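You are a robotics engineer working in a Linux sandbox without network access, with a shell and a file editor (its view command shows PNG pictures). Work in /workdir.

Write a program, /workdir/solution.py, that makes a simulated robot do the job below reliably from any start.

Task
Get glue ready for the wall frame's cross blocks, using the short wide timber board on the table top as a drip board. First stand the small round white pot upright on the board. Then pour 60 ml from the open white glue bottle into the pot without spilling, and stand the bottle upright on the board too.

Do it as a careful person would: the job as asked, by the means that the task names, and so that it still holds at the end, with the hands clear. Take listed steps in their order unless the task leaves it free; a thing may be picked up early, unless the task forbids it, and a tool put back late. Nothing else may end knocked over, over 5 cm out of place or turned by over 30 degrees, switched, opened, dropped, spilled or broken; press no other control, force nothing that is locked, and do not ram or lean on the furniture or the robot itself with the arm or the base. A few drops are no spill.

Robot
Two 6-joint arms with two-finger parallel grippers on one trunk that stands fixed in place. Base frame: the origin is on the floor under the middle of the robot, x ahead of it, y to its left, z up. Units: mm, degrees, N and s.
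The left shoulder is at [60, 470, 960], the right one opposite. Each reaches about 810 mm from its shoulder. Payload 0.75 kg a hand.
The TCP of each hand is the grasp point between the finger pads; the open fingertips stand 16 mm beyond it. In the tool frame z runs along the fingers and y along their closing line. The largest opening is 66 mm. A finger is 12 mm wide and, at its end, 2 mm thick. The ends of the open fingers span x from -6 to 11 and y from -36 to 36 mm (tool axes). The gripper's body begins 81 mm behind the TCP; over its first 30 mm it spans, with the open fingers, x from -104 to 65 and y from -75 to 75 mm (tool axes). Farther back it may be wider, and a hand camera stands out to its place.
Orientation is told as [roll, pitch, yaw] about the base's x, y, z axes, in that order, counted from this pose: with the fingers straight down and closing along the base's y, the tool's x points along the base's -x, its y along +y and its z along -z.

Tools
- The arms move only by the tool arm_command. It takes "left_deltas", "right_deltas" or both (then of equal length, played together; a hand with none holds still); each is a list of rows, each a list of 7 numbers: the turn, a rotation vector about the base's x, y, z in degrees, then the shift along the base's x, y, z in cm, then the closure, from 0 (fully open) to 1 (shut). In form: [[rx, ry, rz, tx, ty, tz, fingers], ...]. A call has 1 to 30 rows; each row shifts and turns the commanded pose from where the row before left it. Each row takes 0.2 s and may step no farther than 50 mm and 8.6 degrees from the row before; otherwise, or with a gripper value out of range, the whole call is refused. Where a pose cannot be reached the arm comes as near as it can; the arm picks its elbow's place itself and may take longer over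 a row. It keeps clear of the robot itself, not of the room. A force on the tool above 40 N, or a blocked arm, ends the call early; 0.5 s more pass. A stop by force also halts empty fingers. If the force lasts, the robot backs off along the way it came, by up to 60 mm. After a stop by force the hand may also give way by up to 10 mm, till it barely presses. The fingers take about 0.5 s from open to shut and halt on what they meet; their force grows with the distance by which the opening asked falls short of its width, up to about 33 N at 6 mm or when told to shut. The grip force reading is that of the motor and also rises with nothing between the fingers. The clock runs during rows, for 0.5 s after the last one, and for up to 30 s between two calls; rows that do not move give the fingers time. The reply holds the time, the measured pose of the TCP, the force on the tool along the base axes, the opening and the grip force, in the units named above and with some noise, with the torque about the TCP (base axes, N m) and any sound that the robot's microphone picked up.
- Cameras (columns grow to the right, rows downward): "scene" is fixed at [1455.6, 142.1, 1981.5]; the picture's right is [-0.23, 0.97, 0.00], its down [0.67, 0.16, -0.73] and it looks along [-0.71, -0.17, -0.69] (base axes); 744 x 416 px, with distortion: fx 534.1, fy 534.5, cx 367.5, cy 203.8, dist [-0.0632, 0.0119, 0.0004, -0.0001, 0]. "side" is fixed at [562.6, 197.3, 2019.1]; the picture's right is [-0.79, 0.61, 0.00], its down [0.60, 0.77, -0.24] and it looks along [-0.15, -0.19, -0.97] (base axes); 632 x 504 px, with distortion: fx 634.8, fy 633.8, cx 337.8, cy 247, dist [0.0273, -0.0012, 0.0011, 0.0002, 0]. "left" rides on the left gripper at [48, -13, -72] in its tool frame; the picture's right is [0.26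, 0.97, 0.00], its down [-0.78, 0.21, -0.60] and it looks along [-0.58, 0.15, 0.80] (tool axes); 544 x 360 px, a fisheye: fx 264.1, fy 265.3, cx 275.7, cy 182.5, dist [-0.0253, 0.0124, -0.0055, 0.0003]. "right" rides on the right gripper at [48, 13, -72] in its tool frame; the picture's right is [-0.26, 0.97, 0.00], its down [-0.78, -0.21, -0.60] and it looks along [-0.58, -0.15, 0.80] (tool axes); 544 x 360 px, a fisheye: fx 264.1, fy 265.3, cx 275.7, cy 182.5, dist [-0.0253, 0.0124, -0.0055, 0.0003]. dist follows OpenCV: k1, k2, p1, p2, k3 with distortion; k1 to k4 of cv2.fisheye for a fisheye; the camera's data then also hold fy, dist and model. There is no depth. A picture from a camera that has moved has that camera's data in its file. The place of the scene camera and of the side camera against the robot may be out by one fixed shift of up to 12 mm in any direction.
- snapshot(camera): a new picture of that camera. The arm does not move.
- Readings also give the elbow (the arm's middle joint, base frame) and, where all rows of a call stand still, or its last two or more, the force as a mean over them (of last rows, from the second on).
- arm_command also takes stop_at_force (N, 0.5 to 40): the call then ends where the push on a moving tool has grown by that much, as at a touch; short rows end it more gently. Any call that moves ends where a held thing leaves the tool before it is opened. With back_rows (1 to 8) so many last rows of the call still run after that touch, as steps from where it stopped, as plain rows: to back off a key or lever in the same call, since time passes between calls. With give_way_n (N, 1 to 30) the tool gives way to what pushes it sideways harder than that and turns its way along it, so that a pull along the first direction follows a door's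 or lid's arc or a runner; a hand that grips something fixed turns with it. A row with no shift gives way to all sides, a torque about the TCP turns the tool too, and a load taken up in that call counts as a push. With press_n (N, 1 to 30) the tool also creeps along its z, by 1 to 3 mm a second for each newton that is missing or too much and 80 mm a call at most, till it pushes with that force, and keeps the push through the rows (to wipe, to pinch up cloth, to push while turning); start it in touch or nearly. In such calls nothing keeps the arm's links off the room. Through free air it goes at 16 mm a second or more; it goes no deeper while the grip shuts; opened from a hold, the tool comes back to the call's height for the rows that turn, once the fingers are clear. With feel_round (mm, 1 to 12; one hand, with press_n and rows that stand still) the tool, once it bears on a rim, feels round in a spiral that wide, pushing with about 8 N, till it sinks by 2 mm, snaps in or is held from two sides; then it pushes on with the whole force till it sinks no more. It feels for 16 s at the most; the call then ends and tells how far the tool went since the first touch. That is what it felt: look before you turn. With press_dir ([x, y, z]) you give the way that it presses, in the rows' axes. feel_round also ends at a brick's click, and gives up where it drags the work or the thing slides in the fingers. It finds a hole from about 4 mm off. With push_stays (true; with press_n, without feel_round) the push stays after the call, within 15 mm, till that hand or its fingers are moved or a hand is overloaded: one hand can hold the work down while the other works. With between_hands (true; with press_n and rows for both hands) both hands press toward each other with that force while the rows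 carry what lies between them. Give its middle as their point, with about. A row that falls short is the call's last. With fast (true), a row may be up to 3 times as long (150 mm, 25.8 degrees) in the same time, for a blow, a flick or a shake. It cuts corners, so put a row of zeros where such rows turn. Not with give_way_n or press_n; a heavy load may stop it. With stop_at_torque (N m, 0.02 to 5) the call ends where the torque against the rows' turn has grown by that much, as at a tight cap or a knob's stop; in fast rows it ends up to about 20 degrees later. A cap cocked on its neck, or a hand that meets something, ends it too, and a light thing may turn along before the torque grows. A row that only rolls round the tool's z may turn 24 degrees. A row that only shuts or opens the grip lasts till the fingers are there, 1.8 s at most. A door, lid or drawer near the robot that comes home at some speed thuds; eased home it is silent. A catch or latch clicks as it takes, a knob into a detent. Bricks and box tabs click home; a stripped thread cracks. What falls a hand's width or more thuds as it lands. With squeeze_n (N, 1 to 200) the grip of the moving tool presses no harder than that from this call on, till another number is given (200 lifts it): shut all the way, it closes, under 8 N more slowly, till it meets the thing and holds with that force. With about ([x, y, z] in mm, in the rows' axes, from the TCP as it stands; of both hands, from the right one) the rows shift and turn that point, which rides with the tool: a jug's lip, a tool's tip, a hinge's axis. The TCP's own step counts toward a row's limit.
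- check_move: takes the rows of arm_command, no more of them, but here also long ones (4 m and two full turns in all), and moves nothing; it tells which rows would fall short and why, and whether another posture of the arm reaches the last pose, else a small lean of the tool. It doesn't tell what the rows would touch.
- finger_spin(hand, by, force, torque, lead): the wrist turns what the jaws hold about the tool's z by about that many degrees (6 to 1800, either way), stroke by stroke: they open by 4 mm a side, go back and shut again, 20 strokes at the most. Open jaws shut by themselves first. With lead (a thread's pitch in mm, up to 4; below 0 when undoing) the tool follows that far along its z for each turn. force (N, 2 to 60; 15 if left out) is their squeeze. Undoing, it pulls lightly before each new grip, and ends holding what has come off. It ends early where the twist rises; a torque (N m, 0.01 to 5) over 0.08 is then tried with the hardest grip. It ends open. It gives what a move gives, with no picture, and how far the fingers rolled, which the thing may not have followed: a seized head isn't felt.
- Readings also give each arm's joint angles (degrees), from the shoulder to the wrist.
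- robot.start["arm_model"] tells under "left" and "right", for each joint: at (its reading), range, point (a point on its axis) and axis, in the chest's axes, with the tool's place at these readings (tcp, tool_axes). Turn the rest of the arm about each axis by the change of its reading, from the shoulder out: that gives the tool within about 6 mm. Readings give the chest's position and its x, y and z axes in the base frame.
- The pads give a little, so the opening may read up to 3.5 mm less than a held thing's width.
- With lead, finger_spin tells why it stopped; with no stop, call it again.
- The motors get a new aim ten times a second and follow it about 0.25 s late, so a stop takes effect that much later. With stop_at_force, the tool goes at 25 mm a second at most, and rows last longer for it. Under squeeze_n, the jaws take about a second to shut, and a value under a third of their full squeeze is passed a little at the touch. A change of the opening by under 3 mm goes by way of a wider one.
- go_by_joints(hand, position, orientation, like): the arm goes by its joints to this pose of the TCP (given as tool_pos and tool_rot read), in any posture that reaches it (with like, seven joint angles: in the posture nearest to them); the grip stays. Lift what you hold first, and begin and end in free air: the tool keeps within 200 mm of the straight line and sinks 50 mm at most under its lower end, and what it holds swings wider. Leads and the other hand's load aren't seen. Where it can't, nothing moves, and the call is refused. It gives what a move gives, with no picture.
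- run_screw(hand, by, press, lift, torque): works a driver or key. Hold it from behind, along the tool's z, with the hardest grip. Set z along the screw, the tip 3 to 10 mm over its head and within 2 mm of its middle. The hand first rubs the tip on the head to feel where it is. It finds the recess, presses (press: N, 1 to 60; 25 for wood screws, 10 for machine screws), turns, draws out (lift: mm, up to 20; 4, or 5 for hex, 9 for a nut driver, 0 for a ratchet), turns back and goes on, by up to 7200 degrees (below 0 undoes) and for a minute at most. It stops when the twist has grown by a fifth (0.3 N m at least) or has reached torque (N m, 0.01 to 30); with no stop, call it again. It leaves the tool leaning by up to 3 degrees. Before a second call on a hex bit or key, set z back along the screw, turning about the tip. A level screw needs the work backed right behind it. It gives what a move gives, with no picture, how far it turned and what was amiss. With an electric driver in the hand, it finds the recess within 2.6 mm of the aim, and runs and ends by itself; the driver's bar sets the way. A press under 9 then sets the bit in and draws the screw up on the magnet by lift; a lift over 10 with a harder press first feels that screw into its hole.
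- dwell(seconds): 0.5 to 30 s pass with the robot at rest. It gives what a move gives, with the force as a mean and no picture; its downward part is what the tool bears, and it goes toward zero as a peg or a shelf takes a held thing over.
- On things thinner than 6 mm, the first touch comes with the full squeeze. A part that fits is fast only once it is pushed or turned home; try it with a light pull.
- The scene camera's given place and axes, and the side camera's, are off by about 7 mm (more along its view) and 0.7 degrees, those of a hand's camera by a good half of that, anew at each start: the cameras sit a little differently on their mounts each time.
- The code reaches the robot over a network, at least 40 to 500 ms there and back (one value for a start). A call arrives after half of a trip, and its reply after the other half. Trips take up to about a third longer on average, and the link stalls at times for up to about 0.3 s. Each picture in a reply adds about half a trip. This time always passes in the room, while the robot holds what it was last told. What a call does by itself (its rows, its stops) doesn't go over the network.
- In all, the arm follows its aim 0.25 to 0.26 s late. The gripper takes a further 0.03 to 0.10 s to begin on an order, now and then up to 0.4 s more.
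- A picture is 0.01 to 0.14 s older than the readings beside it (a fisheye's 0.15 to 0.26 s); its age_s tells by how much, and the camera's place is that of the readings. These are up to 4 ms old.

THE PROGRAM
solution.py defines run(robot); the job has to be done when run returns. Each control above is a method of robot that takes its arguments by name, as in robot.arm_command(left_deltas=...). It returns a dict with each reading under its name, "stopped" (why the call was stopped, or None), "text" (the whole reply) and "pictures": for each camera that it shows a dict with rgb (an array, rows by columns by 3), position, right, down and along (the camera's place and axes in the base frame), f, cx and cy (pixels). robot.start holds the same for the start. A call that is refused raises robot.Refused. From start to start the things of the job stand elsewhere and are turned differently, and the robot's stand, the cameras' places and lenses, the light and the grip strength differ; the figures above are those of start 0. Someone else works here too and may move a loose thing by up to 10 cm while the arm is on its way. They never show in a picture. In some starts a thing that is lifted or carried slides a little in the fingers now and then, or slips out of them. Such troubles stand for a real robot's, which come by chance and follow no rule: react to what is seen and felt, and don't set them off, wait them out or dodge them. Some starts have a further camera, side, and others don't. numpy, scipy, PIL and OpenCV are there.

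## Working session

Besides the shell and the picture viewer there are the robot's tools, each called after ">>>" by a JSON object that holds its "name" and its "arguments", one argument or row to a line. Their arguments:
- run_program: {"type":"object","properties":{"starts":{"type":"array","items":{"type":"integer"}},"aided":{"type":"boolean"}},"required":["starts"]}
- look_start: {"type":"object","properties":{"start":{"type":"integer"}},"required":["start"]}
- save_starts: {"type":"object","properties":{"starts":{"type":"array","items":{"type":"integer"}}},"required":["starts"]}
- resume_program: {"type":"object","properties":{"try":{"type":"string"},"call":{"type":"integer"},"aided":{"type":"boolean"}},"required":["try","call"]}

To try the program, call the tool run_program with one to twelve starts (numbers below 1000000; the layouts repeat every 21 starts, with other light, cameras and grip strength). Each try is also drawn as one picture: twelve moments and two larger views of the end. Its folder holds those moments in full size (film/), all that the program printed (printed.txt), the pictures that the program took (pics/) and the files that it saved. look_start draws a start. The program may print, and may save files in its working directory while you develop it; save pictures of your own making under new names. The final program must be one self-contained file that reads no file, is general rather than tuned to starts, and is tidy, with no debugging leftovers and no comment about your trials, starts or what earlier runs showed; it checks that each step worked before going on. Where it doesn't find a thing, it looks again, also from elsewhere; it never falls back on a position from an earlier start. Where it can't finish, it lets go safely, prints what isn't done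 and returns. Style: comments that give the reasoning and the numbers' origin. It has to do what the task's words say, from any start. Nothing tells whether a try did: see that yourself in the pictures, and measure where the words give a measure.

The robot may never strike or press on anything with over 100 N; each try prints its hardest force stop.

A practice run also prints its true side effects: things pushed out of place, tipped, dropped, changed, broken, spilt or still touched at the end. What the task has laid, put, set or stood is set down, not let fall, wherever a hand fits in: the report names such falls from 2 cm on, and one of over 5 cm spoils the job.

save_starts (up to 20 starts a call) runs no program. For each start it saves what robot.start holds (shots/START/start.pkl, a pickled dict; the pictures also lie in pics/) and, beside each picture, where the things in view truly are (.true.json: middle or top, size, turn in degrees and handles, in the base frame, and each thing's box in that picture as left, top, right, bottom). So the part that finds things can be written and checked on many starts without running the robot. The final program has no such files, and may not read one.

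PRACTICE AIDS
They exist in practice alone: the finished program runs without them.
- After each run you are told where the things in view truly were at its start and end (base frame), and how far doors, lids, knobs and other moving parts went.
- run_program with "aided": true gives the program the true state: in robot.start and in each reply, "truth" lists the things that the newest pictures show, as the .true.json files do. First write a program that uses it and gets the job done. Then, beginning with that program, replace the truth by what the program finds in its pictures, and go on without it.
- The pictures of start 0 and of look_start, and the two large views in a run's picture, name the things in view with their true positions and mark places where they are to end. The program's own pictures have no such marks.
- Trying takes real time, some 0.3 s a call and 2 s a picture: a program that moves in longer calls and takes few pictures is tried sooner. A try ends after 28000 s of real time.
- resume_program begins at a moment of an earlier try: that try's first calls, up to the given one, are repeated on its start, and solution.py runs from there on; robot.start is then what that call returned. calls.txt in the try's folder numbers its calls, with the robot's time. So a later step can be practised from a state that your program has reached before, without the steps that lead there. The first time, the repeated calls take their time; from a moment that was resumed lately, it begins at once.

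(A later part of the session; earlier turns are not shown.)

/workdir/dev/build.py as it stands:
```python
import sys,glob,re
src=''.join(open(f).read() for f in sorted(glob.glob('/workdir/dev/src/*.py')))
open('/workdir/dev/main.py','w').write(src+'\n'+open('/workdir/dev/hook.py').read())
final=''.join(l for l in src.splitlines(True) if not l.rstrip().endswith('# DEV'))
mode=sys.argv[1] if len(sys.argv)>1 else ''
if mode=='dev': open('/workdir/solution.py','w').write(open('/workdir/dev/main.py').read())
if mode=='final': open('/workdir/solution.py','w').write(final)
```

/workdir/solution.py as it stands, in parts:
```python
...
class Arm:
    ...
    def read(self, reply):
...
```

```bash
cd /workdir/dev && cat src/c_arm.py src/d_plan.py
```

```text
# ---------------------------------------------------------------- the arms

# From the robot's arm model. Joints here are: azimuth, lean of the upper arm, bend of the elbow (0 is straight),
# and the wrist's swivel, bend and roll.
UPPER_ARM, FOREARM, WRIST_TO_TCP, ELBOW_OFFSET = 305.7, 300.0, 200.0, 11.25
# From shoulder to wrist. Near the full 606 mm the joints' friction reads as a great force on the tool and stops the arm.
EASY_STRETCH, FAR_STRETCH, LAST_STRETCH = 555.0, 588.0, 598.0
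FULL_OPENING = 66.0
CRUISE_Z = BENCH_Z + 270        # the gripper's body hangs up to 100 mm under the TCP, and the bottle is 168 tall
# A joint that reverses stays put until its command has crossed a band of friction. These widths are a little under
# those measured, so that making up for them does not overshoot.
FRICTION_BAND = np.array([0.3, 2.1, 1.0, 0.7, 0.7, 0.7])
FINGERS_DOWN = np.diag([-1.0, 1.0, -1.0])       # the pose from which the readings count the tool's turn

Held = namedtuple("Held", "thing foot axes")     # the thing's pose is in the tool's frame


class Arm:
    """One arm and its gripper, moved along straight lines with the joints' friction made up for.

    The hand truly lies up to 30 mm and 8 degrees from where it is read. What the pictures show of that is kept in
    error, which shifts the whole arm, and in tilt, which turns its camera. Both hold while the posture stays similar.
    """

    def __init__(self, robot, side):
        self.robot, self.side = robot, side
        self.inward = 1 if side == "right" else -1      # the way to turn toward the robot's middle
        self.shoulder = np.array(robot.start["chest position"]) + [60.0, -470.0 * self.inward, 0.0]
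        self.error, self.tilt = np.zeros(3), np.eye(3)
        self.read(robot.start)
        self.mount = mount_error(View(robot.start["pictures"][side]), self.p, self.R)
        self.command = self.joints.copy()
        self.in_band = np.zeros(6)      # where each command lies in its friction band, from -1 to 1
        self.closure = 0.0
        self.held = None
        self.seat = None                # the bottle's pose in the own camera's frame, as it sat when it was gripped
        self.slid = 0.0                 # how far it has slid down since

    # Kinematics. All of these take stacks of poses as well.

    def pose_at(self, q):
        upper, fore = np.radians(q[..., 1]), np.radians(q[..., 1] + q[..., 2])
        out = UPPER_ARM * np.sin(upper) + FOREARM * np.sin(fore)
        up = UPPER_ARM * np.cos(upper) + FOREARM * np.cos(fore)
        R = about_z(q[..., 0]) @ about_y(q[..., 1] + q[..., 2]) @ about_z(q[..., 3]) @ about_y(q[..., 4]) @ about_z(q[..., 5])
        return self.shoulder + heading(q[..., 0]) * out[..., None] + UP * up[..., None] + WRIST_TO_TCP * R[..., 2], R

    def wrist(self, p, R):
        return p - WRIST_TO_TCP * R[..., 2] - self.shoulder

    def arm_joints(self, p, R):
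        w = self.wrist(p, R)
        bend = np.arccos(np.clip((norm(w)**2 - UPPER_ARM**2 - FOREARM**2) / (2 * UPPER_ARM * FOREARM), -1.0, 1.0))
        sag = np.arctan2(FOREARM * np.sin(bend), UPPER_ARM + FOREARM * np.cos(bend))
        return np.stack([bearing(w), lean(unit(w)) - np.degrees(sag), np.degrees(bend)], -1)

    def solve(self, p, R, swivel):
        """The joints for a pose. Of the wrist's two postures, the one whose swivel is nearer to the given one."""
        q = self.arm_joints(p, R)
        M = np.swapaxes(about_z(q[..., 0]) @ about_y(q[..., 1] + q[..., 2]), -1, -2) @ R
        way = np.where(np.abs(wrap(bearing(M[..., 2]) - swivel)) <= 90, 1.0, -1.0)[..., None]
        wrist = [bearing(way * M[..., 2]), way[..., 0] * lean(M[..., 2]), bearing(way * M[..., 2, :] * [-1, 1, 0])]
        return np.concatenate([q, np.stack(wrist, -1)], -1)

    def radial(self, p):
        return bearing(p - self.shoulder)

    def strain(self, p, R, swivel):
        """Cost of a pose for the arm; about 1 is still harmless."""
        q, stretch = self.solve(p, R, swivel), norm(self.wrist(p, R))
        swivel, bend, roll = np.moveaxis(np.abs(q[..., 3:]), -1, 0)
        # With the wrist stretched, a small turn of the tool can ask half a turn of its joints.
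        return (over(stretch, EASY_STRETCH, 20) + over(stretch, FAR_STRETCH, 2.5) + over(stretch, 260, -30)
                + over(q[..., 1], 72, 4) + over(swivel, 150, 10) + over(bend, 90, 8) + over(bend, 15, -3) + over(roll, 160, 5))

    # Readings and commands.

    def read(self, reply):
        self.p = reply[self.side + "_tool_pos"] + self.error
        self.levelled = False           # whether error and tilt have been found since the arm last moved
        self.R = Rotation.from_euler("xyz", reply[self.side + "_tool_rot"], degrees=True).as_matrix() @ FINGERS_DOWN
        self.width = reply[self.side + "_gripper_width"]
        # The pose tells the arm's joints more finely than their readings do, but not those of a stretched wrist.
        wrist = np.array(reply[self.side + "_joint angles"][4:]) * [self.inward, 1, self.inward]
        self.joints = np.append(self.arm_joints(self.p, self.R), wrist)

    def correct(self, shift):
        self.error, self.shoulder, self.p = self.error + shift, self.shoulder + shift, self.p + shift

    def lag(self):
        return self.command - self.joints

    def push(self):
        """How far the command lies under the hand. In free air weight keeps that negative, even on the way down."""
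        return self.p[2] - self.pose_at(self.command)[0][2]

    def settle(self, reply, command):
        """Take in the reply to a command. Tells whether the arm got to its end."""
        lag = self.lag()
        before = self.joints  # DEV
        self.read(reply)
        done = not reply["stopped"] and "out of reach" not in reply["text"]
        if done:
            self.in_band = np.clip(self.in_band + 2 * (command - self.joints - lag) / FRICTION_BAND, -1, 1)
            self.command = command
        else:       # the rest of the command is dropped
            note("STOP", self.side, reply["stopped"], self.p, reply[self.side + "_contact_force"], self.joints)  # DEV
            self.command, self.in_band = self.joints.copy(), np.zeros(6)
        trace("play", self.side, before, self.joints, self.command, self.in_band, reply, bool(self.held))  # DEV
        if self.held and self.width < 1:
            name, self.held = self.held.thing.name, None
            raise Trouble(f"the {name} slipped out of the fingers")
        return done

    def play(self, commands):
        """Run through joint commands as rows of arm_command."""
        commands = np.vstack([self.command, commands])
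        p, R = self.pose_at(commands)
        # A row may step 50 mm and 8.6 degrees.
        size = np.maximum(norm(np.diff(p, axis=0)) / 45, norm(turn_of(R[1:] @ np.swapaxes(R[:-1], 1, 2))) / 8)
        steps = [np.linspace(a, b, max(math.ceil(n), 1) + 1)[1:] for a, b, n in zip(commands, commands[1:], size)]
        commands = np.vstack([self.command, *steps])
        for first in range(0, len(commands) - 1, 30):
            part = commands[first:first + 31]
            p, R = self.pose_at(part)
            rows = np.column_stack([turn_of(R[1:] @ np.swapaxes(R[:-1], 1, 2)), np.diff(p, axis=0) / 10,
                                    np.full(len(part) - 1, self.closure)])
            if not self.settle(self.robot.arm_command(**{self.side + "_deltas": rows.tolist()}), part[-1]):
                return False
        return True

    def hop(self, command):
        """Go to a joint command by the joints. Unlike rows this passes a stretched wrist, and it sets the command anew."""
        p, R = self.pose_at(command)
        like = np.insert(command + [0, -ELBOW_OFFSET, ELBOW_OFFSET, 0, 0, 0], 2, 0.0)
        like[::2] *= self.inward
        rpy = Rotation.from_matrix(R @ FINGERS_DOWN).as_euler("xyz", degrees=True)
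        try:
            reply = self.robot.go_by_joints(hand=self.side, position=(p - self.error).tolist(), orientation=rpy.tolist(),
                                            like=like.tolist())
        except self.robot.Refused:      # it finds no way near the end of the arm's reach; rows come as near as they can
            note("hop refused", self.joints, command)  # DEV
            return self.play([command])
        return self.settle(reply, command)

    def follow(self, path):
        """Lead the joints along a path. Each one that reverses gets its command led across its friction band."""
        commands, in_band, last = [], self.in_band, self.joints
        for q in path:
            # The command crosses by four times the wanted move, so that a tiny move cannot throw a joint far.
            in_band, last = np.clip(in_band + 8 * (q - last) / FRICTION_BAND, -1, 1), q
            commands.append(self.command + q - self.joints + (in_band - self.in_band) * FRICTION_BAND / 2)
        bends = np.array([self.command[4]] + [command[4] for command in commands])
        stretched = (np.minimum(np.abs(bends[1:]), np.abs(bends[:-1])) < 6) | (bends[1:] * bends[:-1] < 0)
        for by_joints, group in itertools.groupby(zip(stretched, commands), key=lambda pair: pair[0]):
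            part = [command for _, command in group]
            if not (self.hop(part[-1]) if by_joints else self.play(part)):
                return False
        return True

    def path_to(self, p, R, swivel, speed):
        """Joints that take the TCP along a straight line, easing in and out, while the wrist's joints turn evenly."""
        goal = self.solve(p, R, swivel)
        goal[3:] = np.clip(goal[3:], [-174, -104, -174], [174, 125, 174])       # the wrist's ranges
        if norm(self.wrist(p, R)) > LAST_STRETCH + 4:
            raise Trouble(f"the {self.side} arm cannot reach the place")
        # A row takes 0.2 s. At 100 mm/s the joints turn by up to 6 degrees a row.
        rows = max(norm(p - self.p) / 0.2, np.abs(goal - self.joints).max() / 0.06) / speed
        t = np.linspace(0, 1, math.ceil(rows) + 2)[1:, None]
        share = (t + t * t * (3 - 2 * t)) / 2
        path = self.joints + share * (goal - self.joints)
        for _ in range(10):
            path[:, :3] += 0.6 * (self.arm_joints(self.p + share * (p - self.p), self.pose_at(path)[1]) - path[:, :3])
        return path

    def move(self, p, R, swivel=None, speed=90.0, within=8.0):
        """Go to a pose at about speed (mm/s), and correct until the reading is within so many mm of it."""
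        stops, free_lag = 0, self.lag()
        for _ in range(5):
            if not self.follow(self.path_to(p, R, self.joints[3] if swivel is None else swivel, speed)):
                stops, speed = stops + 1, speed * 0.6       # the joints' friction alone can cause a stop now and then
                if stops == 3:
                    raise Trouble(f"something stops the {self.side} arm")
            elif norm(p - self.p) < within and norm(turn_of(R @ self.R.T)) < max(within / 2, 2):
                return
            elif np.abs(self.lag()).max() > 6 or self.push() > 20:      # twice what friction and load explain
                self.play([self.joints + free_lag])
                raise Trouble(f"the {self.side} hand has run into something")
        note("miss", self.side, p - self.p, turn_of(R @ self.R.T))  # DEV
        if norm(p - self.p) > within + 10 or norm(turn_of(R @ self.R.T)) > within / 2 + 8:
            raise Trouble(f"the {self.side} arm does not get to its place")

    def shift(self, by, **options):
        self.move(self.p + by, self.R, **options)

    def drawn_in(self, p, R, stretch):
        """p, drawn level toward the shoulder until the arm is stretched no more than that."""
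        while norm(self.wrist(p, R)) > stretch and norm(self.wrist(p, R) * FLAT) > 50:
            p = p - 2 * unit(self.wrist(p, R) * FLAT)
        return p

    def travel(self, p, R, swivel, within=8.0):
        """Take the empty hand to a pose by way of the cruising height, where it does all its turning."""
        if norm(p - self.p) > 70 or norm(turn_of(R @ self.R.T)) > 30:
            self.correct(-self.error)
            self.tilt = np.eye(3)
            if self.p[2] < CRUISE_Z - 30:
                self.move(self.drawn_in(self.p * FLAT + CRUISE_Z * UP, self.R, EASY_STRETCH), self.R, speed=140, within=30)
            if p[2] < CRUISE_Z - 10:
                self.move(self.drawn_in(p * FLAT + CRUISE_Z * UP, R, EASY_STRETCH), R, swivel, speed=140, within=30)
        self.move(p, R, swivel, speed=120, within=within)

    def park(self):
        """Fingers down, in front of the own shoulder and short of the bench."""
        self.travel(self.shoulder + [240.0, 0.0, 210.0], tool_axes(0.0, 90.0), 0.0, within=30)

    def roll(self, angle, per_row):
        """Turn the last joint alone, so that the others stay where friction holds them."""
        steps = np.linspace(0, angle, math.ceil(abs(angle) / per_row) + 1)[1:]
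        return self.follow(self.joints + np.outer(steps, np.eye(6)[5]))

    def tipping(self):
        """How far the tool is rolled to its right about its fingers, from closing level with the camera underneath."""
        return np.degrees(np.arctan2(self.R[2, 1], -self.R[2, 0]))

    def rise(self, by):
        """Go up by that much, and as little back as the arm's reach allows."""
        self.move(self.drawn_in(self.p + by * UP, self.R, FAR_STRETCH), self.R, speed=60, within=12)

    def open_to(self, width):
        """Set the fingers and give them time to get there."""
        self.closure, self.held = 1 - width / FULL_OPENING, None
        self.play([self.command] * 2)

    def view(self):
        return View(self.robot.snapshot(camera=self.side)["pictures"][self.side], self)

    # Holding a thing.

    def grip(self, thing, foot, axes):
        """Shut on a thing that has this pose in the tool's frame."""
        self.open_to(0)
        note("width", self.width)  # DEV
        if not thing.grip_widths[0] < self.width < thing.grip_widths[1]:
            raise Trouble(f"the fingers did not close on the {thing.name}")
        if thing is BOTTLE:
            view, foot_at, axes_at = self.view(), self.p + self.tilt.T @ self.R @ foot, self.tilt.T @ self.R @ axes
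            drop = collar_drop(view, foot_at, axes_at) or 0.0
            if drop > 8:        # good grips read up to 2
                raise Trouble("the fingers are too high on the bottle or too short of it")
            self.seat = view.axes @ (foot_at - drop * axes_at[:, 2] - view.eye), view.axes @ axes_at
        self.held, self.slid = Held(thing, foot, axes), 0.0

    def carried(self):
        """The pose of the held thing."""
        return self.p + self.R @ self.held.foot, self.R @ self.held.axes

    def follow_slide(self):
        """Follow up a slide of the held bottle. The hand's own camera tells that to about 3 mm."""
        view = self.view()
        slid = collar_drop(view, view.eye + self.seat[0] @ view.axes, view.axes.T @ self.seat[1])
        if slid is not None and abs(slid - self.slid) > 3:
            self.held = self.held._replace(foot=self.held.foot - (slid - self.slid) * self.held.axes[:, 2])
            self.slid = slid

    def holds_badly(self):
        """Whether the upper edge of the fingers has got near the bottle's shoulder, where it would slip out."""
        return self.held.thing is BOTTLE and (abs(self.slid) > 12 or self.width < BOTTLE.grip_widths[0])

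    def check_hold(self):
        self.follow_slide()
        if self.holds_badly():
            raise Trouble("the bottle has slid in the fingers")

    def carry(self, foot, R, swivel=None, **options):
        """Bring the held thing's foot to a point, or as near as the arm reaches, with the tool at R."""
        self.move(self.drawn_in(foot - R @ self.held.foot, R, LAST_STRETCH), R, swivel, **options)

    def touch_down(self, gap, sure):
        """Lower the held thing, which hangs about gap over its support, until that bears it.

        The part of the way that is sure to be free goes at once, the rest in steps of 5 mm. A hand that friction holds
        stops sinking too, so there has to be a push as well: 6 mm of it press with about 4 N.
        """
        line, R, lowest = self.p.copy(), self.R, self.p[2] - gap - 35
        stalls, free_lag = 0, self.lag()
        for step in [max(sure, 5)] + [5] * 40:
            z = self.p[2]
            line[2] = z - step
            self.follow(self.path_to(line, R, self.joints[3], 50))
            stalls = stalls + 1 if z - self.p[2] < 1.5 else 0
            trace("sink", self.p[2] - lowest - 35, self.command - self.joints)  # DEV
            if self.push() < -2:
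                free_lag = self.lag()
            if self.push() > (6 if stalls > 1 else 20):
                note("touch at", self.p[2] - lowest - 35, self.push(), free_lag)  # DEV
                self.play([self.joints + free_lag])     # or the hand would drop as it lets go
                return
            if self.p[2] < lowest:
                break
        raise Trouble(f"there is nothing under the {self.held.thing.name} to stand it on")


# ---------------------------------------------------------------- planning

# The gripper's body as given, and the wrist behind it, as points in the tool's frame.
HAND = np.vstack([np.stack(grid(np.linspace(-104, 65, 7), np.linspace(-75, 75, 7), (-81, -111)), -1),
                  oval(45.0, -160.0, 8), oval(45.0, -200.0, 8)])
BODY_GRIP_Z = 90.0      # well under the bottle's shoulder, yet so high that the hand's body clears bench and board
HOVER = 28.0            # things are carried this far over the board: heights are read up to 20 mm off
# Wrist postures. The bottle's arm keeps its wrist hinged sideways, which leaves the last joint room to pour.
HINGED_DOWN, HINGED_SIDEWAYS = 0.0, 70.0


def crowding(p, R, places):
    """Cost of the hand's body coming within 20 mm of the bench or of the boxes round the things at places."""
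    points = p[..., None, :] + HAND @ np.swapaxes(R, -1, -2)
    gap = points[..., 2] - BENCH_Z
    for thing, foot, axes in places:
        gap = np.minimum(gap, np.max(np.abs((points - foot) @ axes) - thing.solid.max(0), -1))
    return over(gap.min(-1), 20, -6)


def board_margin(board, points):
    """How far inside the board's edges the points lie."""
    foot, axes = board
    return np.min(BOARD_SIZE[:2] / 2 - np.abs((points - foot) @ axes)[..., :2], -1)


def board_spots(board, radius):
    """Places on the board for a foot of that radius, and what it costs to be near an edge there."""
    foot, axes = board
    spots = foot + np.stack(grid(np.arange(-105, 106, 7.5), np.arange(-30, 31, 7.5), [BOARD_SIZE[2]]), -1) @ axes.T
    spare = board_margin(board, spots) - radius
    keep = spare >= 9       # things are set down to within about that much
    return spots[keep], over(spare[keep], 33, -12) + over(spare[keep], 15, -4)


def nearness(distance):
    """Cost of the bottle standing so far from the pot. They would touch at 65 to 74 mm, as the oval is turned."""
    return over(distance, 120, -22) + over(distance, 90, -4)


def choose_pot_spot(board, pot_arm, bottle_arm, places):
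    """A place that both arms reach and that leaves room for the bottle.

    With level fingers an arm reaches 715 mm from its shoulder with ease and 772 mm at its far stretch. Pouring needs
    a reserve, since the tipped bottle's weight draws the hand short.
    """
    def level_reach(points, reserve):
        distance = norm((points - bottle_arm.shoulder) * FLAT)
        return over(distance, 715, 25) + over(distance + reserve, 772, 4)

    spots, cost = board_spots(board, POT_FOOT)
    others, other_cost = board_spots(board, BOTTLE_HALF.mean())
    cost += over(norm((spots - pot_arm.shoulder) * FLAT), 680, 22) + level_reach(spots, 10)
    cost += sum(over(norm((spots - foot) * FLAT), 100, -6) for _, foot, _ in places)
    cost += np.min(other_cost + level_reach(others, 0) + nearness(norm(spots[:, None] - others)), 1)
    return spots[np.argmin(cost + norm(spots - board[0]) / 1000)]


def upright_axes(held, azimuth, slant=0.0):
    """The tool's axes that face azimuth and hold a thing upright, however it sits in the fingers; then raised by slant."""
    R = tool_axes(0.0, 0.0)
    R = turn(turn_between(R @ held.axes[:, 2], UP)) @ R
    return about_z(azimuth) @ about_y(-slant) @ about_z(-azimuth_of(R)) @ R


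def plan_landing(arm, held, spots, spot_cost, places):
    """Cost, place of the foot and tool's axes for standing a held thing on the best of spots.

    To reach far, the fingers are raised by a slant: the thing then lands on the edge of its foot and rights itself,
    about a point halfway up to the grip. The bottle would topple from 28 degrees, the squat pot from 60.
    """
    swivel, easy_turn, easy_slant = (HINGED_DOWN, 0, 10.0) if held.thing is POT else (HINGED_SIDEWAYS, 20, 3.5)
    plans = []
    for turned, slant in zip(*grid(np.arange(-36, 37, 6), np.arange(0, 2.6, 0.5) * easy_slant)):
        R = upright_axes(held, arm.radial(spots) + turned, slant)
        feet = spots + (held.foot @ held.axes[:, 2]) / 2 * (R @ held.axes[:, 2]) * FLAT
        p = feet - R @ held.foot
        cost = spot_cost + arm.strain(p + HOVER * UP, R, swivel)
        cost += ((turned - easy_turn) / 40)**2 + (slant / easy_slant)**2
        best = np.argsort(cost)[:12]        # the hand's room is costly to work out
        cost = cost[best] + crowding(p[best], R[best], places)
        plans.append((cost.min(), feet[best[cost.argmin()]], R[best[cost.argmin()]]))
    return min(plans, key=lambda plan: plan[0])


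def plan_bottle_landing(arm, held, board, pot_foot, places, hovering_at=None):
    spots, cost = board_spots(board, BOTTLE_HALF.mean())
    cost += nearness(norm((spots - pot_foot) * FLAT))
    if hovering_at is not None:     # among spots that are as good, stay
        cost += np.minimum(norm((spots - hovering_at) * FLAT), 20) / 40
    return plan_landing(arm, held, spots, cost, places)


def rim_grip(foot, azimuth, down, side):
    """The pose that pinches the pot's wall on its left (side 1) or right (-1), one finger inside and one outside."""
    # The fingers widen toward the hand, and the flatter they lie the sooner their lower edge meets the rim behind
    # the pinch. So they go in a little ahead of the pot's middle, and less deep when flat.
    z = POT_HEIGHT + np.interp(down, [30, 45, 55], [3, -2, -7])
    p = foot + UP * z + heading(azimuth + 90 * side) * (POT_RIM - 2.5) + heading(azimuth) * 6
    return p, turn(-7 * side * heading(azimuth)) @ tool_axes(azimuth, down)       # the wall flares by 7 degrees


def plan_pot_grip(arm, foot, spot, places):
    """Azimuth, pitch and side of a pinch that also suits standing the pot on spot. Steep is safe, flat reaches far."""
    turns, plans = np.arange(-40.0, 41, 5), []
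    for down, side in itertools.product(range(30, 66, 5), (-1, 1)):
        p, R = rim_grip(foot, arm.radial(foot) + turns, down, side)
        cost = arm.strain(p, R, HINGED_DOWN) + crowding(p, R, places) + (turns / 40)**2
        held = Held(POT, (foot - p[0]) @ R[0], R[0].T)
        cost += plan_landing(arm, held, spot[None], 0.0, places)[0] + over(down, 62, -15) + over(down, 55, -3.5)
        plans.append((cost.min(), arm.radial(foot) + turns[cost.argmin()], down, side))
    return min(plans)[1:]


def pour_pose(rim, held, azimuth, down, roll):
    """The tool's pose at a roll, for the bottle as it is held.

    Drips fall straight down and a full stream lands 20 mm ahead, so the mouth stays 10 mm short of the middle
    of the rim. It comes down as the bottle tips, at the rate that a pure roll gives, to 36 mm over the rim.
    """
    R = tool_axes(azimuth, down, roll)
    along = R @ held.axes[:, 2]
    foot_clear = MOUTH_Z * along[..., 2] + BOTTLE_HALF[1] * norm(along * FLAT) + 22 - POT_HEIGHT
    height = np.maximum(36 + 1.15 * np.maximum(93 - lean(along), 0), foot_clear)
    mouth = rim - 10 * unit(along * FLAT) + UP * height[..., None]
    return mouth - MOUTH_Z * along - R @ held.foot, R


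def plan_pour(arm, held, pot_foot, places):
    """Cost, azimuth and pitch of the tool for pouring. The tool points left of the pot and tips to its right."""
    grip_down = lean(upright_axes(held, 0.0)[:, 2]) - 90
    turns, down = grid(np.arange(10, 51, 5), np.arange(5, 31, 5))
    azimuth, cost = arm.radial(pot_foot) + turns, ((down - grip_down) / 15)**2 + ((turns - 28) / 20)**2
    for roll in (70.0, 100.0):
        p, R = pour_pose(pot_foot + UP * POT_HEIGHT, held, azimuth, down, roll)
        cost += (arm.strain(p, R, HINGED_SIDEWAYS) + crowding(p, R, places)) / 2
    return cost.min(), azimuth[cost.argmin()], down[cost.argmin()]


def plan_bottle_grip(arm, bottle, board, pot_foot, places):
    """Azimuth and pitch for gripping the bottle across its narrow way, with a view to pouring and standing it."""
    foot, axes = bottle
    end, skew = grid((0, 180), np.arange(-35, 36, 5))
    azimuth, plans = bearing(axes[:, 0]) + end + skew, []
    for down in (5.0, 10.0, 15.0, 20.0, 25.0):
        p, R = foot + UP * BODY_GRIP_Z, tool_axes(azimuth, down)
        # Skewed by 35 degrees the bottle is 52 mm wide, which still leaves 7 mm beside each finger.
        cost = (skew / 18)**2 + over(down, 20, -12) + over(down, 20, 8)
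        for back in (0, 55, 110):
            pose = p - heading(azimuth) * back, R
            cost += (arm.strain(*pose, HINGED_SIDEWAYS) + crowding(*pose, places)) / 2
        in_tool = tool_axes(0.0, down).T
        held = Held(BOTTLE, -BODY_GRIP_Z * in_tool[:, 2], in_tool)
        cost += plan_pour(arm, held, pot_foot, places)[0] + plan_bottle_landing(arm, held, board, pot_foot, places)[0]
        plans.append((cost.min(), azimuth[cost.argmin()], down))
    note("plan bottle", np.array(min(plans)))  # DEV
    return min(plans)[1:]


# How a hand's camera looks at a place: at a point so high over it, from out mm away and up mm higher, and so many
# degrees off the tool's direction. The picture spans 76 degrees from that direction; the fingertips show at 28.
Stance = namedtuple("Stance", "height out up off")
WIDE_LOOK = Stance(0, 200, 360, 22)         # through the clear field over the fingertips
CLOSE_LOOK = Stance(50, 165, 250, 31)       # the fingers pass well over the bottle
BOARD_LOOK = Stance(80, 280, 290, 33)       # takes in a bottle that hangs over the board
GLUE_LOOK = Stance(50, 145, 175, 38)        # takes in the pot's far wall and the bottle's mouth over it


def plan_overlook(arm, place, stance):
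    """A pose, rolled over so that the camera is on top, that shows a place midway between the fingers.

    The tool points inward of the place: that gives the wrist room for the half turn and leaves room for the other hand.
    """
    turns, = grid(np.arange(5, 46, 5))
    R = tool_axes(arm.radial(place) + arm.inward * turns, np.degrees(np.arctan2(stance.up, stance.out)) - stance.off, 180.0)
    camera = [48.0, 13.0 * arm.inward, -72.0] + arm.mount       # the fingers pass about 90 mm from it
    sight = unit(about_y(-stance.off)[:, 2] - [0, camera[1] / 90, 0]) * math.hypot(stance.out, stance.up)
    p = place + UP * stance.height - R @ (camera + sight)
    best = np.argmin(arm.strain(p, R, 60.0 * arm.inward) + ((turns - 18) / 15)**2)
    return p[best], R[best], 60.0 * arm.inward
```

```bash
cd /workdir/dev && cat src/e_job.py; cat hook.py
```

```text
# ---------------------------------------------------------------- the job

# Search merit and fit quality: true finds score about 0.3 to 0.5 in both, look-alikes 0.2 at most.
GOOD_MERIT, GOOD_FIT, SURE_FIT = 0.14, 0.22, 0.37
TURNED_OVER = 1.7       # spread of a search after the wrist has turned over, which can reverse the hand's errors
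BOARD_Z = BENCH_Z + BOARD_SIZE[2]
ML_PER_DEGREE = 13.0    # near level, the glue's surface in the bottle is 150 by 64 mm and swings about the lip
ENOUGH_ML = DOSE_ML - 2
SAFE_ROLL = 62.0        # even a nearly full bottle would not run before about 68 degrees


class Job:
    def __init__(self, robot):
        self.robot = robot
        self.right, self.left = Arm(robot, "right"), Arm(robot, "left")
        self.cameras = [camera for camera in ("scene", "side") if camera in robot.start["pictures"]]
        self.at = {}            # the poses of the standing things, by name
        self.refuted = {}       # the places where a close look has just found nothing, by name
        self.origin = {}        # for each arm, the joints with which it had lifted its thing, and by how much
        self.volume = 0.0
        self.undone = ["the pot is not on the board", "the glue is not poured", "the bottle is not on the board"]

    def places(self, *things):
        return [(thing, *self.at[thing.name]) for thing in things if thing.name in self.at]

    def on_board(self, thing):
        return thing.name in self.at and self.at[thing.name][0][2] == BOARD_Z

    def support(self, thing, foot):
        """The height at which a thing stands whose foot is seen there. Near the board's edge the height seen decides."""
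        if thing is BOARD or board_margin(self.at["board"], foot) + (foot[2] - (BENCH_Z + BOARD_Z) / 2) / 2 < 0:
            return BENCH_Z
        return BOARD_Z

    # Looking.

    def sightings(self, view, thing, centre, span, last):
        """Good finds of a thing round centre or on the board, as (merit, Fit). Those near its last pose count more."""
        areas = [(centre * FLAT + UP * BENCH_Z, span)]
        if thing is not BOARD and norm((self.at["board"][0] - centre) * FLAT) < max(span) + BOARD_SIZE[0] / 2:
            areas.append((self.at["board"][0] * FLAT + UP * BOARD_Z, (144, 144)))
        others = [foot for other, foot, _ in self.places(POT, BOTTLE) if thing is not other and thing is not BOARD]
        found = []
        for middle, half in areas:
            guesses = [last] if last and last[0][2] == middle[2] else []
            for merit, f in search(view, thing, middle, half, guesses):
                if guesses and norm((f.foot - last[0]) * FLAT) < 40:     # there, a good contour is proof enough
                    merit = max(1.5 * merit, f.quality * GOOD_MERIT / GOOD_FIT)
                free = all(norm((f.foot - other) * FLAT) > 55 for other in others)
                if merit > GOOD_MERIT and free and self.support(thing, f.foot) == middle[2]:
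                    found.append((merit, f))
        return found

    def locate(self, views, thing, last):
        """Find a thing anywhere in reach: in the fixed cameras' views, or else with the free hands' cameras."""
        found = [entry for view in views for entry in self.sightings(view, thing, np.array([580.0, 0, 0]), (288, 624), last)]
        if thing.name in self.refuted:
            place = self.refuted.pop(thing.name)
            found = [entry for entry in found if norm((entry[1].foot - place) * FLAT) > 40]
        for arm, y in ((self.right, -150), (self.left, 150), (self.right, -400), (self.left, 400)):
            if not found and not arm.held:
                centre = np.array([580.0, y, BENCH_Z])
                arm.travel(*plan_overlook(arm, centre, WIDE_LOOK), within=30)
                found = self.sightings(arm.view(), thing, centre, (240, 240), last)
                arm.park()
        if not found:
            raise Trouble(f"the {thing.name} is nowhere to be seen")
        best = max(found, key=lambda entry: entry[0])[1]
        foot = np.mean([f.foot for _, f in found if norm(f.foot - best.foot) < 25], 0)
        self.at[thing.name] = foot * FLAT + UP * self.support(thing, best.foot), best.axes
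        note("located", thing.name, self.at[thing.name][0] - true(thing)[0], [round(float(m), 2) for m, _ in found])  # DEV

    def survey(self):
        """Find everything that is not in a hand, afresh."""
        views = [View(self.robot.snapshot(camera=camera)["pictures"][camera]) for camera in self.cameras]
        before, self.at = self.at, {}
        for thing, in_hand in ((BOARD, None), (POT, self.right.held), (BOTTLE, self.left.held)):
            if not in_hand:
                self.locate(views, thing, before.get(thing.name))

    def level(self, view, thing, f, z):
        """Take in the fit of a standing thing in a hand's view.

        Such a thing is upright and at a known height, so its tilt and height in the view are the hand's errors. So are
        the first 25 mm of its shift, unless the hand has been levelled already; the rest is a move of the thing.
        """
        arm = view.arm
        shift = (self.at[thing.name][0] - f.foot) * FLAT
        shift *= 0 if arm.levelled else 25 / max(norm(shift), 25)
        self.at[thing.name] = (f.foot + shift) * FLAT + z * UP, f.axes
        arm.correct(self.at[thing.name][0] - f.foot)
        arm.tilt, arm.levelled = arm.tilt @ f.tilt, True
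        view.place_camera()
        if thing is BOARD and self.on_board(POT):
            # Seen broadside, the board can tell its distance 25 mm wrong. The round pot on it sets bounds to that;
            # blur makes it look up to 3 % too large, which is 13 mm too near.
            pot = track(view, POT, *self.at["pot"], (15, 15, 15, 1, 1, 1))
            ray = unit(self.at["board"][0] - view.eye)
            nearer = (BOARD_Z - pot.foot[2]) / ray[2]
            note("ranged", nearer, pot.quality)  # DEV
            if pot.quality > GOOD_FIT and abs(nearer) < 35:
                arm.correct((nearer - np.clip(nearer, -3, 13)) * ray)
                view.place_camera()

    def inspect(self, arm, thing, stance):
        """Look down on a thing with a hand's camera, following it if it has been moved. Gives the levelled view."""
        tilt, aimed = np.eye(3), False
        for _ in range(4):
            foot, axes = self.at[thing.name]
            p, R, swivel = plan_overlook(arm, foot, stance)
            arm.travel(p, tilt @ R, swivel, within=6 if aimed else 16)
            view = arm.view()
            found = self.sightings(view, thing, foot, (144, 144), (foot, axes))
            if not found:
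                self.refuted[thing.name] = foot
                break
            f = max(found, key=lambda entry: entry[0])[1]
            judge("inspect %s" % [round(float(m), 2) for m, _ in found], thing, view, f)  # DEV
            z = self.support(thing, f.foot)
            if norm(f.foot - foot) > 70:
                self.at[thing.name] = f.foot * FLAT + z * UP, f.axes
                continue
            self.level(view, thing, f, z)
            # A hand that is far off its stance may hide a part of the thing behind a finger, which spoils the fit.
            miss = (self.at[thing.name][0] - arm.p) @ arm.tilt.T @ arm.R - (foot - p) @ R
            note("aim", miss)  # DEV
            if aimed or norm(miss) < 0.08 * math.hypot(stance.out, stance.up):
                return view
            tilt, aimed = arm.tilt, True
        raise Trouble(f"the {thing.name} cannot be made out from close by")

    def update(self, view, thing, spread=1.0):
        """Follow up a standing thing in a hand's view, and level the view by it."""
        arm, (foot, axes) = view.arm, self.at[thing.name]
        slack = (15, 15, 1.5, 0.4, 0.4, 6) if arm.levelled else (15, 15, 10, 4, 4, 6)
        for passes_left in (2, 1, 0):
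            f = track(view, thing, foot, axes, slack, spread=spread)
            judge("update", thing, view, f)  # DEV
            if arm.levelled or f.quality > 1.5 * GOOD_FIT or not passes_left:
                break
            arm.tilt = arm.tilt @ f.tilt        # a tilt of over 6 degrees is only found by stages
            view.place_camera()
        if f.quality < GOOD_FIT:
            raise Trouble(f"the {thing.name} is not where it was")
        self.level(view, thing, f, foot[2])

    def update_on_board(self, view, thing):
        """Correct and give the pose of a thing that stands on the board, from a view that is levelled by the board."""
        f = track(view, thing, *self.at[thing.name], (15, 15, 8, 2, 2, 8))
        judge("on board", thing, view, f)  # DEV
        if f.quality < GOOD_FIT:
            raise Trouble(f"the {thing.name} is not where it was")
        ray = shown(view, f)[0] - view.eye      # where the line of sight to its foot meets the board
        self.at[thing.name] = (view.eye + ray * (BOARD_Z - view.eye[2]) / ray[2]) * FLAT + BOARD_Z * UP, f.axes
        return self.at[thing.name]

    def confirm(self, arm, thing):
        """A last look before the fingers go round a thing. So close, only a part of it shows: enough to tell if it is gone."""
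        view = arm.view()
        f = track(view, thing, *self.at[thing.name], (15, 15, 5, 4, 4, 6))
        judge("confirm", thing, view, f)  # DEV
        if f.quality < 0.7 * GOOD_FIT or norm((f.foot - self.at[thing.name][0]) * FLAT) > 14:
            raise Trouble(f"the {thing.name} is not where it was")

    @staticmethod
    def update_held(view, arm):
        """Correct the pose of a held thing from the other hand's levelled view. Tells whether it was seen."""
        held, pivot = arm.held, arm.p
        foot, axes = arm.carried()
        thing, f = TIPPED_BOTTLE if held.thing is BOTTLE and lean(axes[:, 2]) > 45 else held.thing, None
        # A held thing can swing about the fingers' closing line, and the wrist's roll is read some degrees off.
        # So if it is not found well at once, it is sought turned in these ways too.
        swings = [(15, 0), (-15, 0), (30, 0), (-30, 0)] if thing is POT else [(7, 0), (-7, 0), (0, 6), (0, -6)]
        for swing in [(0, 0), *swings]:
            swung = turn(arm.R[:, 1:] @ swing)
            start = pivot + swung @ (foot - pivot)
            tried = track(view, thing, start, swung @ axes, (12, 12, 10, 5, 5, 8), pivot)
            if not f or tried.quality > f.quality + 0.03:
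                f, shift, in_tool = tried, tried.tilt @ (tried.foot - start), arm.R.T @ tried.tilt @ swung
            if f.quality > SURE_FIT:
                break
        judge("held %d,%d" % swing, held.thing, view, f, pivot)  # DEV
        if f.quality < GOOD_FIT:
            return False
        arm.held = Held(held.thing, in_tool @ arm.R @ held.foot, arm.R.T @ f.tilt @ f.axes)
        # From this far, blur makes the small white pot look about 2 % too large, and so too near.
        arm.correct(shift + (0.02 * (f.foot - view.eye) if held.thing is POT else 0))
        return True

    def stands_on_board(self, thing, view=None):
        """Whether a thing stands upright with its whole foot on the board, in a view that is levelled by the board."""
        if not self.on_board(thing):
            return False
        foot, axes = self.update_on_board(view or self.inspect(self.right, BOARD, BOARD_LOOK), thing)
        spare = board_margin(self.at["board"], foot + thing.solid[thing.solid[:, 2] == 0] @ axes.T).min()
        note("STANDS", thing.name, "spare", spare, "true margin", board_margin((true(BOARD)[0], about_z(true(BOARD)[1])), true(thing)[0]))  # DEV
        return spare > -3       # the fits are good to about that much

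    # Taking up and setting down.

    def take_up(self, arm, thing, foot, axes):
        """Shut on a thing that has this pose in the tool's frame, and lift it to the carrying height."""
        arm.grip(thing, foot, axes)
        rise = BOARD_Z + HOVER - self.at.pop(thing.name)[0][2]
        self.origin[arm] = arm.joints, 0.0
        arm.rise(rise)
        self.origin[arm] = arm.joints, rise

    def carry_back(self, arm):
        """Bring the held thing over the place where it came from, which is known to be clear."""
        joints, _ = self.origin[arm]
        p, R = arm.pose_at(joints)
        if norm((p - arm.p) * FLAT) > 20:
            arm.move(p + max(arm.slid, 0) * UP, R, joints[3], speed=60)

    def put_back(self, arm):
        self.carry_back(arm)
        arm.touch_down(self.origin[arm][1], sure=0)
        self.let_go(arm)

    def let_go(self, arm):
        """Open, and leave the way that the fingers came: up from the pot's rim, back from the bottle."""
        if arm is self.right:
            arm.open_to(14)     # a leaning pot slides gently down between the fingers
            arm.open_to(36)     # wider, and the inner finger would meet the wall as the pot narrows
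            arm.rise(45)
        else:
            arm.open_to(FULL_OPENING)
            arm.shift(-75 * heading(azimuth_of(arm.R)) + 10 * UP, speed=60, within=15)
        arm.closure = 0.0

    def set_down(self, arm, watcher, plan):
        """Stand the held thing on the board; plan() gives the landing as things stand at the moment.

        The other hand's camera sees thing and board together, so that neither arm's error matters.
        """
        thing, seen = arm.held.thing, [False]
        for _ in range(5):
            _, spot, R = plan()
            note("set_down", spot + HOVER * UP - arm.carried()[0], "lean", lean(arm.carried()[1][:, 2]), true(thing)[2], "slant", lean(R @ arm.held.axes[:, 2]), "error", arm.error, "margin", board_margin(self.at["board"], spot), "stretch", norm(arm.wrist(spot + HOVER * UP - R @ arm.held.foot, R)))  # DEV
            if seen[-1] and norm((spot - arm.carried()[0]) * FLAT) < 6 and lean(arm.R @ R[2]) < 5:
                break
            arm.carry(spot + HOVER * UP, R, HINGED_DOWN if thing is POT else HINGED_SIDEWAYS, speed=80, within=4)
            if thing is BOTTLE:
                arm.follow_slide()
            view = watcher.view()
            self.update(view, BOARD)
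            seen.append(self.update_held(view, arm))
        if not any(seen):
            raise Trouble(f"the {thing.name} cannot be seen over the board")
        foot, axes = arm.carried()
        gap = (foot + thing.solid @ axes.T)[:, 2].min() - BOARD_Z
        arm.touch_down(gap, sure=gap - 14)
        self.at[thing.name] = foot * FLAT + BOARD_Z * UP, about_z(bearing(axes[:, 0]))
        self.let_go(arm)
        view = watcher.view()
        self.update(view, BOARD)
        if not self.stands_on_board(thing, view):
            raise Trouble(f"the {thing.name} stands over the board's edge")

    # The pot.

    def pot_spot(self):
        return choose_pot_spot(self.at["board"], self.right, self.left, self.places(BOTTLE))

    def pick_pot(self):
        arm = self.right
        self.inspect(arm, POT, CLOSE_LOOK)
        foot = self.at["pot"][0]
        azimuth, down, side = plan_pot_grip(arm, foot, self.pot_spot(), self.places(BOARD, BOTTLE))
        note("plan pot", down, side, azimuth)  # DEV
        # From here the camera, which sits under the tool, sees the whole pot between the fingers.
        arm.travel(foot - 70 * heading(azimuth) + 85 * UP, tool_axes(azimuth, np.clip(down, 45, 60)), HINGED_DOWN)
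        self.update(arm.view(), POT, TURNED_OVER)
        foot, tilt = self.at["pot"][0], arm.tilt
        p, R = rim_grip(foot, azimuth, down, side)
        R = tilt @ R
        arm.closure = 1 - 44 / FULL_OPENING
        arm.move(arm.drawn_in(p + 40 * UP, R, LAST_STRETCH), R, HINGED_DOWN, within=5)
        self.confirm(arm, POT)
        arm.move(p, R, speed=50, within=4)
        self.take_up(arm, POT, (foot - arm.p) @ tilt.T @ arm.R, arm.R.T @ tilt)

    def stand_pot(self):
        if self.left.held:      # its camera is needed
            self.put_back(self.left)
        self.inspect(self.left, BOARD, BOARD_LOOK)
        if not self.right.held:
            self.pick_pot()

        def plan():
            return plan_landing(self.right, self.right.held, self.pot_spot()[None], 0.0, self.places(BOARD, BOTTLE))

        self.set_down(self.right, self.left, plan)

    # The bottle.

    def pick_bottle(self):
        arm = self.left
        self.inspect(arm, BOTTLE, CLOSE_LOOK)
        azimuth, down = plan_bottle_grip(arm, self.at["bottle"], self.at["board"], self.at["pot"][0], self.places(BOARD, POT))
        R = tool_axes(azimuth, down)
        arm.travel(self.at["bottle"][0] + BODY_GRIP_Z * UP - 110 * heading(azimuth), R, HINGED_SIDEWAYS)
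        # At 60 mm the fingertips are still short of the bottle. So short a move adds little error, and a wide search
        # could take the room's edges for the bottle's.
        for spread, back in ((TURNED_OVER, 60), (0.5, -4)):
            self.update(arm.view(), BOTTLE, spread)
            arm.move(self.at["bottle"][0] + BODY_GRIP_Z * UP - back * heading(azimuth), arm.tilt @ R, speed=50, within=4)
        # The fingers centre the bottle and turn its long axis their way.
        self.take_up(arm, BOTTLE, (self.at["bottle"][0] - arm.p) @ R * [1, 0, 1], R.T @ about_z(azimuth))
        arm.check_hold()

    def stand_bottle(self):
        arm = self.left
        if not arm.held:
            self.pick_bottle()
        view = self.inspect(self.right, BOARD, BOARD_LOOK)
        self.update_on_board(view, POT)
        arm.follow_slide()
        if board_margin(self.at["board"], arm.carried()[0]) > -60:      # then it is in the picture
            self.update_held(view, arm)

        def plan():
            return plan_bottle_landing(arm, arm.held, self.at["board"], self.at["pot"][0], self.places(BOARD, POT), arm.carried()[0])

        self.set_down(arm, self.right, plan)

    # The glue.

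    def watch_pot(self):
        """The right hand's levelled view of the pot; measures the glue in it."""
        view = self.right.view()
        self.update(view, POT)
        self.volume = glue_volume(view, self.at["pot"][0])
        return view

    def mouth_offset(self):
        """How far the bottle's mouth is from its place, which is 10 mm short of the pot's middle."""
        foot, axes = self.left.carried()
        return (foot + MOUTH_Z * axes[:, 2] + 10 * unit(axes[:, 2] * FLAT) - self.at["pot"][0]) * FLAT

    def pouring_aim(self):
        return plan_pour(self.left, self.left.held, self.at["pot"][0], self.places(BOARD, POT))[1:]

    def tip_until_it_runs(self):
        """Tip the bottle step by step, keeping its mouth over the pot, until the glue in the pot grows."""
        arm, before, roll, doubts = self.left, self.volume, SAFE_ROLL, 0
        spare = 25      # the loaded arm sags by up to that much unseen
        while True:
            if roll == SAFE_ROLL:
                aim = self.pouring_aim()
            p, R = pour_pose(self.at["pot"][0] + POT_HEIGHT * UP, arm.held, *aim, roll)
            arm.move(arm.drawn_in(p + spare * UP, R, LAST_STRETCH), R, speed=50, within=5)
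            arm.check_hold()
            view = self.watch_pot()
            if self.volume > before + (2 if before else 0):
                note("runs at", roll, true(BOTTLE)[2], "ml", self.volume)  # DEV
                return
            seen, tilt = self.update_held(view, arm), lean(arm.carried()[1][:, 2])
            seen = seen and abs(tilt - roll) < 13       # the wrist's error and the bottle's play explain 9 degrees
            note("roll", roll, "tilt", tilt, true(BOTTLE)[2], "mouth", self.mouth_offset(), "error", arm.error, "str", norm(arm.wrist(arm.p, arm.R)), "ml", self.volume)  # DEV
            # At the end of its reach the arm may not get nearer. Up to 21 mm off, the stream still clears the rim.
            if seen and norm(self.mouth_offset()) < 12 + 3 * doubts:
                # Near level, a step lets out half a dose at the most.
                roll, doubts = roll + (6.0 if tilt < 72 else DOSE_ML / 2 / ML_PER_DEGREE), 0
            else:
                doubts += 1
            spare = 0 if seen else spare
            if doubts > 3:
                raise Trouble("the bottle's mouth cannot be seen over the pot")
            if roll > 125:
                raise Trouble("no glue comes out of the bottle")

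    def dose(self, last):
        """Pour in pulses, beginning with the bottle just running; last is what the pot held before it ran.

        Falling glue heaps up in the pot and hides 5 to 10 ml, so the bottle is tipped back for each measurement.
        A pulse lets out a good half of what stands over the lip; the rest is allowed for in the next one.
        """
        arm = self.left
        depth = arm.tipping()
        for _ in range(16):
            arm.roll(depth - 9 - arm.tipping(), 5.0)
            self.robot.dwell(seconds=0.6)
            arm.check_hold()
            seen = self.update_held(self.watch_pot(), arm)
            missing, gained = DOSE_ML - self.volume, max(self.volume - last, 0)
            note("ML", self.volume, "depth", depth, "mouth", self.mouth_offset())  # DEV
            if self.volume > ENOUGH_ML:
                return
            if seen and norm(self.mouth_offset()) > 15:
                arm.carry(arm.carried()[0] - self.mouth_offset(), arm.R, speed=40, within=4)
            # Never more than 5 ml too much stands over the lip, so even runny glue cannot overshoot by more.
            depth += np.clip((min(1.6 * missing, missing + 5) - 0.8 * gained) / ML_PER_DEGREE, -1.5, 2.3)
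            last = self.volume
            arm.roll(depth - arm.tipping(), 2.0)
            note("pulse", arm.tipping(), true(BOTTLE)[2])  # DEV
            self.robot.dwell(seconds=1.5)
        raise Trouble("no more glue comes out of the bottle")

    def pour(self):
        arm = self.left
        if not arm.held:
            self.pick_bottle()
        before = self.volume = glue_volume(self.inspect(self.right, POT, GLUE_LOOK), self.at["pot"][0])
        if before > ENOUGH_ML:
            return
        arm.check_hold()
        azimuth = self.pouring_aim()[0]
        # The foot dips by 15 mm on the way between upright and tipped.
        beside = self.at["pot"][0] + 120 * heading(azimuth + 90) + (HOVER + 20) * UP, upright_axes(arm.held, azimuth)
        arm.carry(*beside, HINGED_SIDEWAYS)
        arm.check_hold()
        try:
            self.tip_until_it_runs()
            self.dose(before)
        finally:
            if arm.held:    # stop the glue first, and let the last drip fall into the pot
                arm.roll(min(SAFE_ROLL - arm.tipping(), 0), 6.0)
                arm.carry(*beside, speed=60, within=12)

    # The whole.

    def do_what_is_left(self):
        self.survey()
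        if not self.stands_on_board(POT):
            self.stand_pot()
        self.undone = ["the glue is not poured", "the bottle is not on the board"]
        if self.volume <= ENOUGH_ML:
            self.pour()
        self.undone = ["the bottle is not on the board"]
        if not self.stands_on_board(BOTTLE):
            self.stand_bottle()
        self.undone = ["the hands are not clear"]
        self.clear_hands()
        self.undone = ["pot and bottle could not both be seen on the board at the end"]
        self.survey()
        if not (self.on_board(POT) and self.on_board(BOTTLE)):
            raise Trouble("something has left the board")

    def clear_hands(self):
        """Take the hands out of the way: a loaded one back over where its load came from, an empty one home."""
        for arm in (self.left, self.right):
            if arm.held and arm.holds_badly():
                self.put_back(arm)
            if arm.held:
                self.carry_back(arm)
            else:
                if arm.closure > 0.9 or arm.p[2] < BENCH_Z + 140:
                    self.let_go(arm)
                arm.closure = 0.0
                arm.park()


def run(robot):
    job, troubles = Job(robot), []
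    # Each attempt takes stock afresh and does what is left. A trouble that keeps coming back is not one of chance.
    while len(troubles) < 10 and not any(troubles.count(trouble) > 3 for trouble in troubles):
        try:
            if troubles:
                job.clear_hands()
            else:       # this makes the commanded poses known
                job.left.hop(job.left.joints)
                job.right.hop(job.right.joints)
            job.do_what_is_left()
            print(f"Done: pot and bottle stand on the board, with {job.volume:.0f} ml of glue in the pot.")
            return
        except Trouble as trouble:
            print(f"Trouble: {trouble}.")
            troubles.append(str(trouble))
            note("TROUBLE", str(trouble))  # DEV
    for arm in (job.left, job.right):
        try:
            if arm.held:
                job.put_back(arm)
            arm.park()
        except Trouble as trouble:
            print(f"Trouble: {trouble}.")
    print("Not done:", "; ".join(job.undone) + ".")

# ---- development only
import pickle as _pk, sys as _sys
np.set_printoptions(precision=1, suppress=True, linewidth=200)
_LOG = dict(shots=[], trace=[], truth={}, time=0.0)
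_OUT = _sys.stdout
def note(*a):
    print(f"[{_LOG['time']:.0f}]", *[round(float(x), 2) if isinstance(x, (float, np.floating)) else x for x in a], file=_OUT, flush=True)
    _LOG['trace'].append(('note', len(_LOG['shots']), a))
def trace(*a):
    _LOG['trace'].append(tuple({k: v for k, v in x.items() if k not in ('pictures', 'text', 'truth')} if isinstance(x, dict) else x for x in a))
def true(thing):
    t = _LOG['truth'].get({'pot': 'glue pot', 'bottle': 'glue bottle', 'board': 'dusty timber offcut'}[thing.name])
    if not t: return np.zeros(3), 0.0, 0.0
    return np.array([*t['centre'][:2], t['foot_top_z'][0]]), t['yaw'], t['tilt']
def judge(tag, thing, view, f, pivot=None):
    p, yaw, tilt = true(thing)
    _LOG['trace'].append(('fit', len(_LOG['shots']) - 1, tag, thing.name, view.pivot, view.eye, view.axes, tuple(f), pivot))
    note(tag, thing.name, '#%d' % (len(_LOG['shots']) - 1), 'q', f.quality, 'err', f.foot - p, 'yaw', '' if thing is POT else wrap(bearing(f.axes[:, 0]) - yaw, 180.), 'tilt', turn_of(f.tilt)[:2])
class _Proxy:
    def __init__(s, robot):
        s.r = robot; s.start = robot.start; s.Refused = robot.Refused; s.take(robot.start); s.last = robot.start
    def take(s, r):
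        for t in r.get('truth', []): _LOG['truth'][t['name']] = t
        if 'time' in r: _LOG['time'] = r['time']; s.last = r
        for c, p in r.get('pictures', {}).items():
            q = dict(p); q['rgb'] = cv2.imencode('.png', p['rgb'])[1]
            _LOG['shots'].append(dict(cam=c, pic=q, truth=dict(_LOG['truth']), r={k: v for k, v in s.last.items() if k not in ('pictures', 'text', 'truth', 'arm_model')}))
        extra = [l for l in r.get('text', '').split('\n') if not l.startswith(('left_', 'right_', 'chest', 'time', 'stop')) and l and 'joints allow' not in l] if 'time' in r else []
        if extra: note('TEXT', extra)
        return r
    def __getattr__(s, name):
        return lambda **kw: s.take(getattr(s.r, name)(**kw))
if 'run' in globals():
    _run = run
    def run(robot):
        global _OUT
        _OUT = open('notes.txt', 'w')
        try: _run(_Proxy(robot))
        except Trouble as t: print('TROUBLE', t); note('TROUBLE', str(t))
        finally: _pk.dump(_LOG, open('log.pkl', 'wb'))
```

```bash
cd /workdir/dev && python3 build.py dev && python3 -c "import ast;ast.parse(open('/workdir/solution.py').read())" && cat n.sh && df -h /workdir | tail -1 && du -sh ../runs
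```

```text
#!/bin/bash
# short notes
grep -v "update pot #[0-9]* q 0.[4-7]" /workdir/runs/$1/notes.txt | grep -v "pulse\|held 0 bottle #[0-9]* q 0.[345].* yaw .* tilt \[ *-*[01]\.[0-9]* *-*[01]\.[0-9]* *\]" | awk '/ roll /{r++; if(r>3 && $0 !~ /ml [1-9]/) next} {print}' | cut -c1-${2:-170}
/dev/vda        252G  2.7G   79G   4% /
864M	../runs
```

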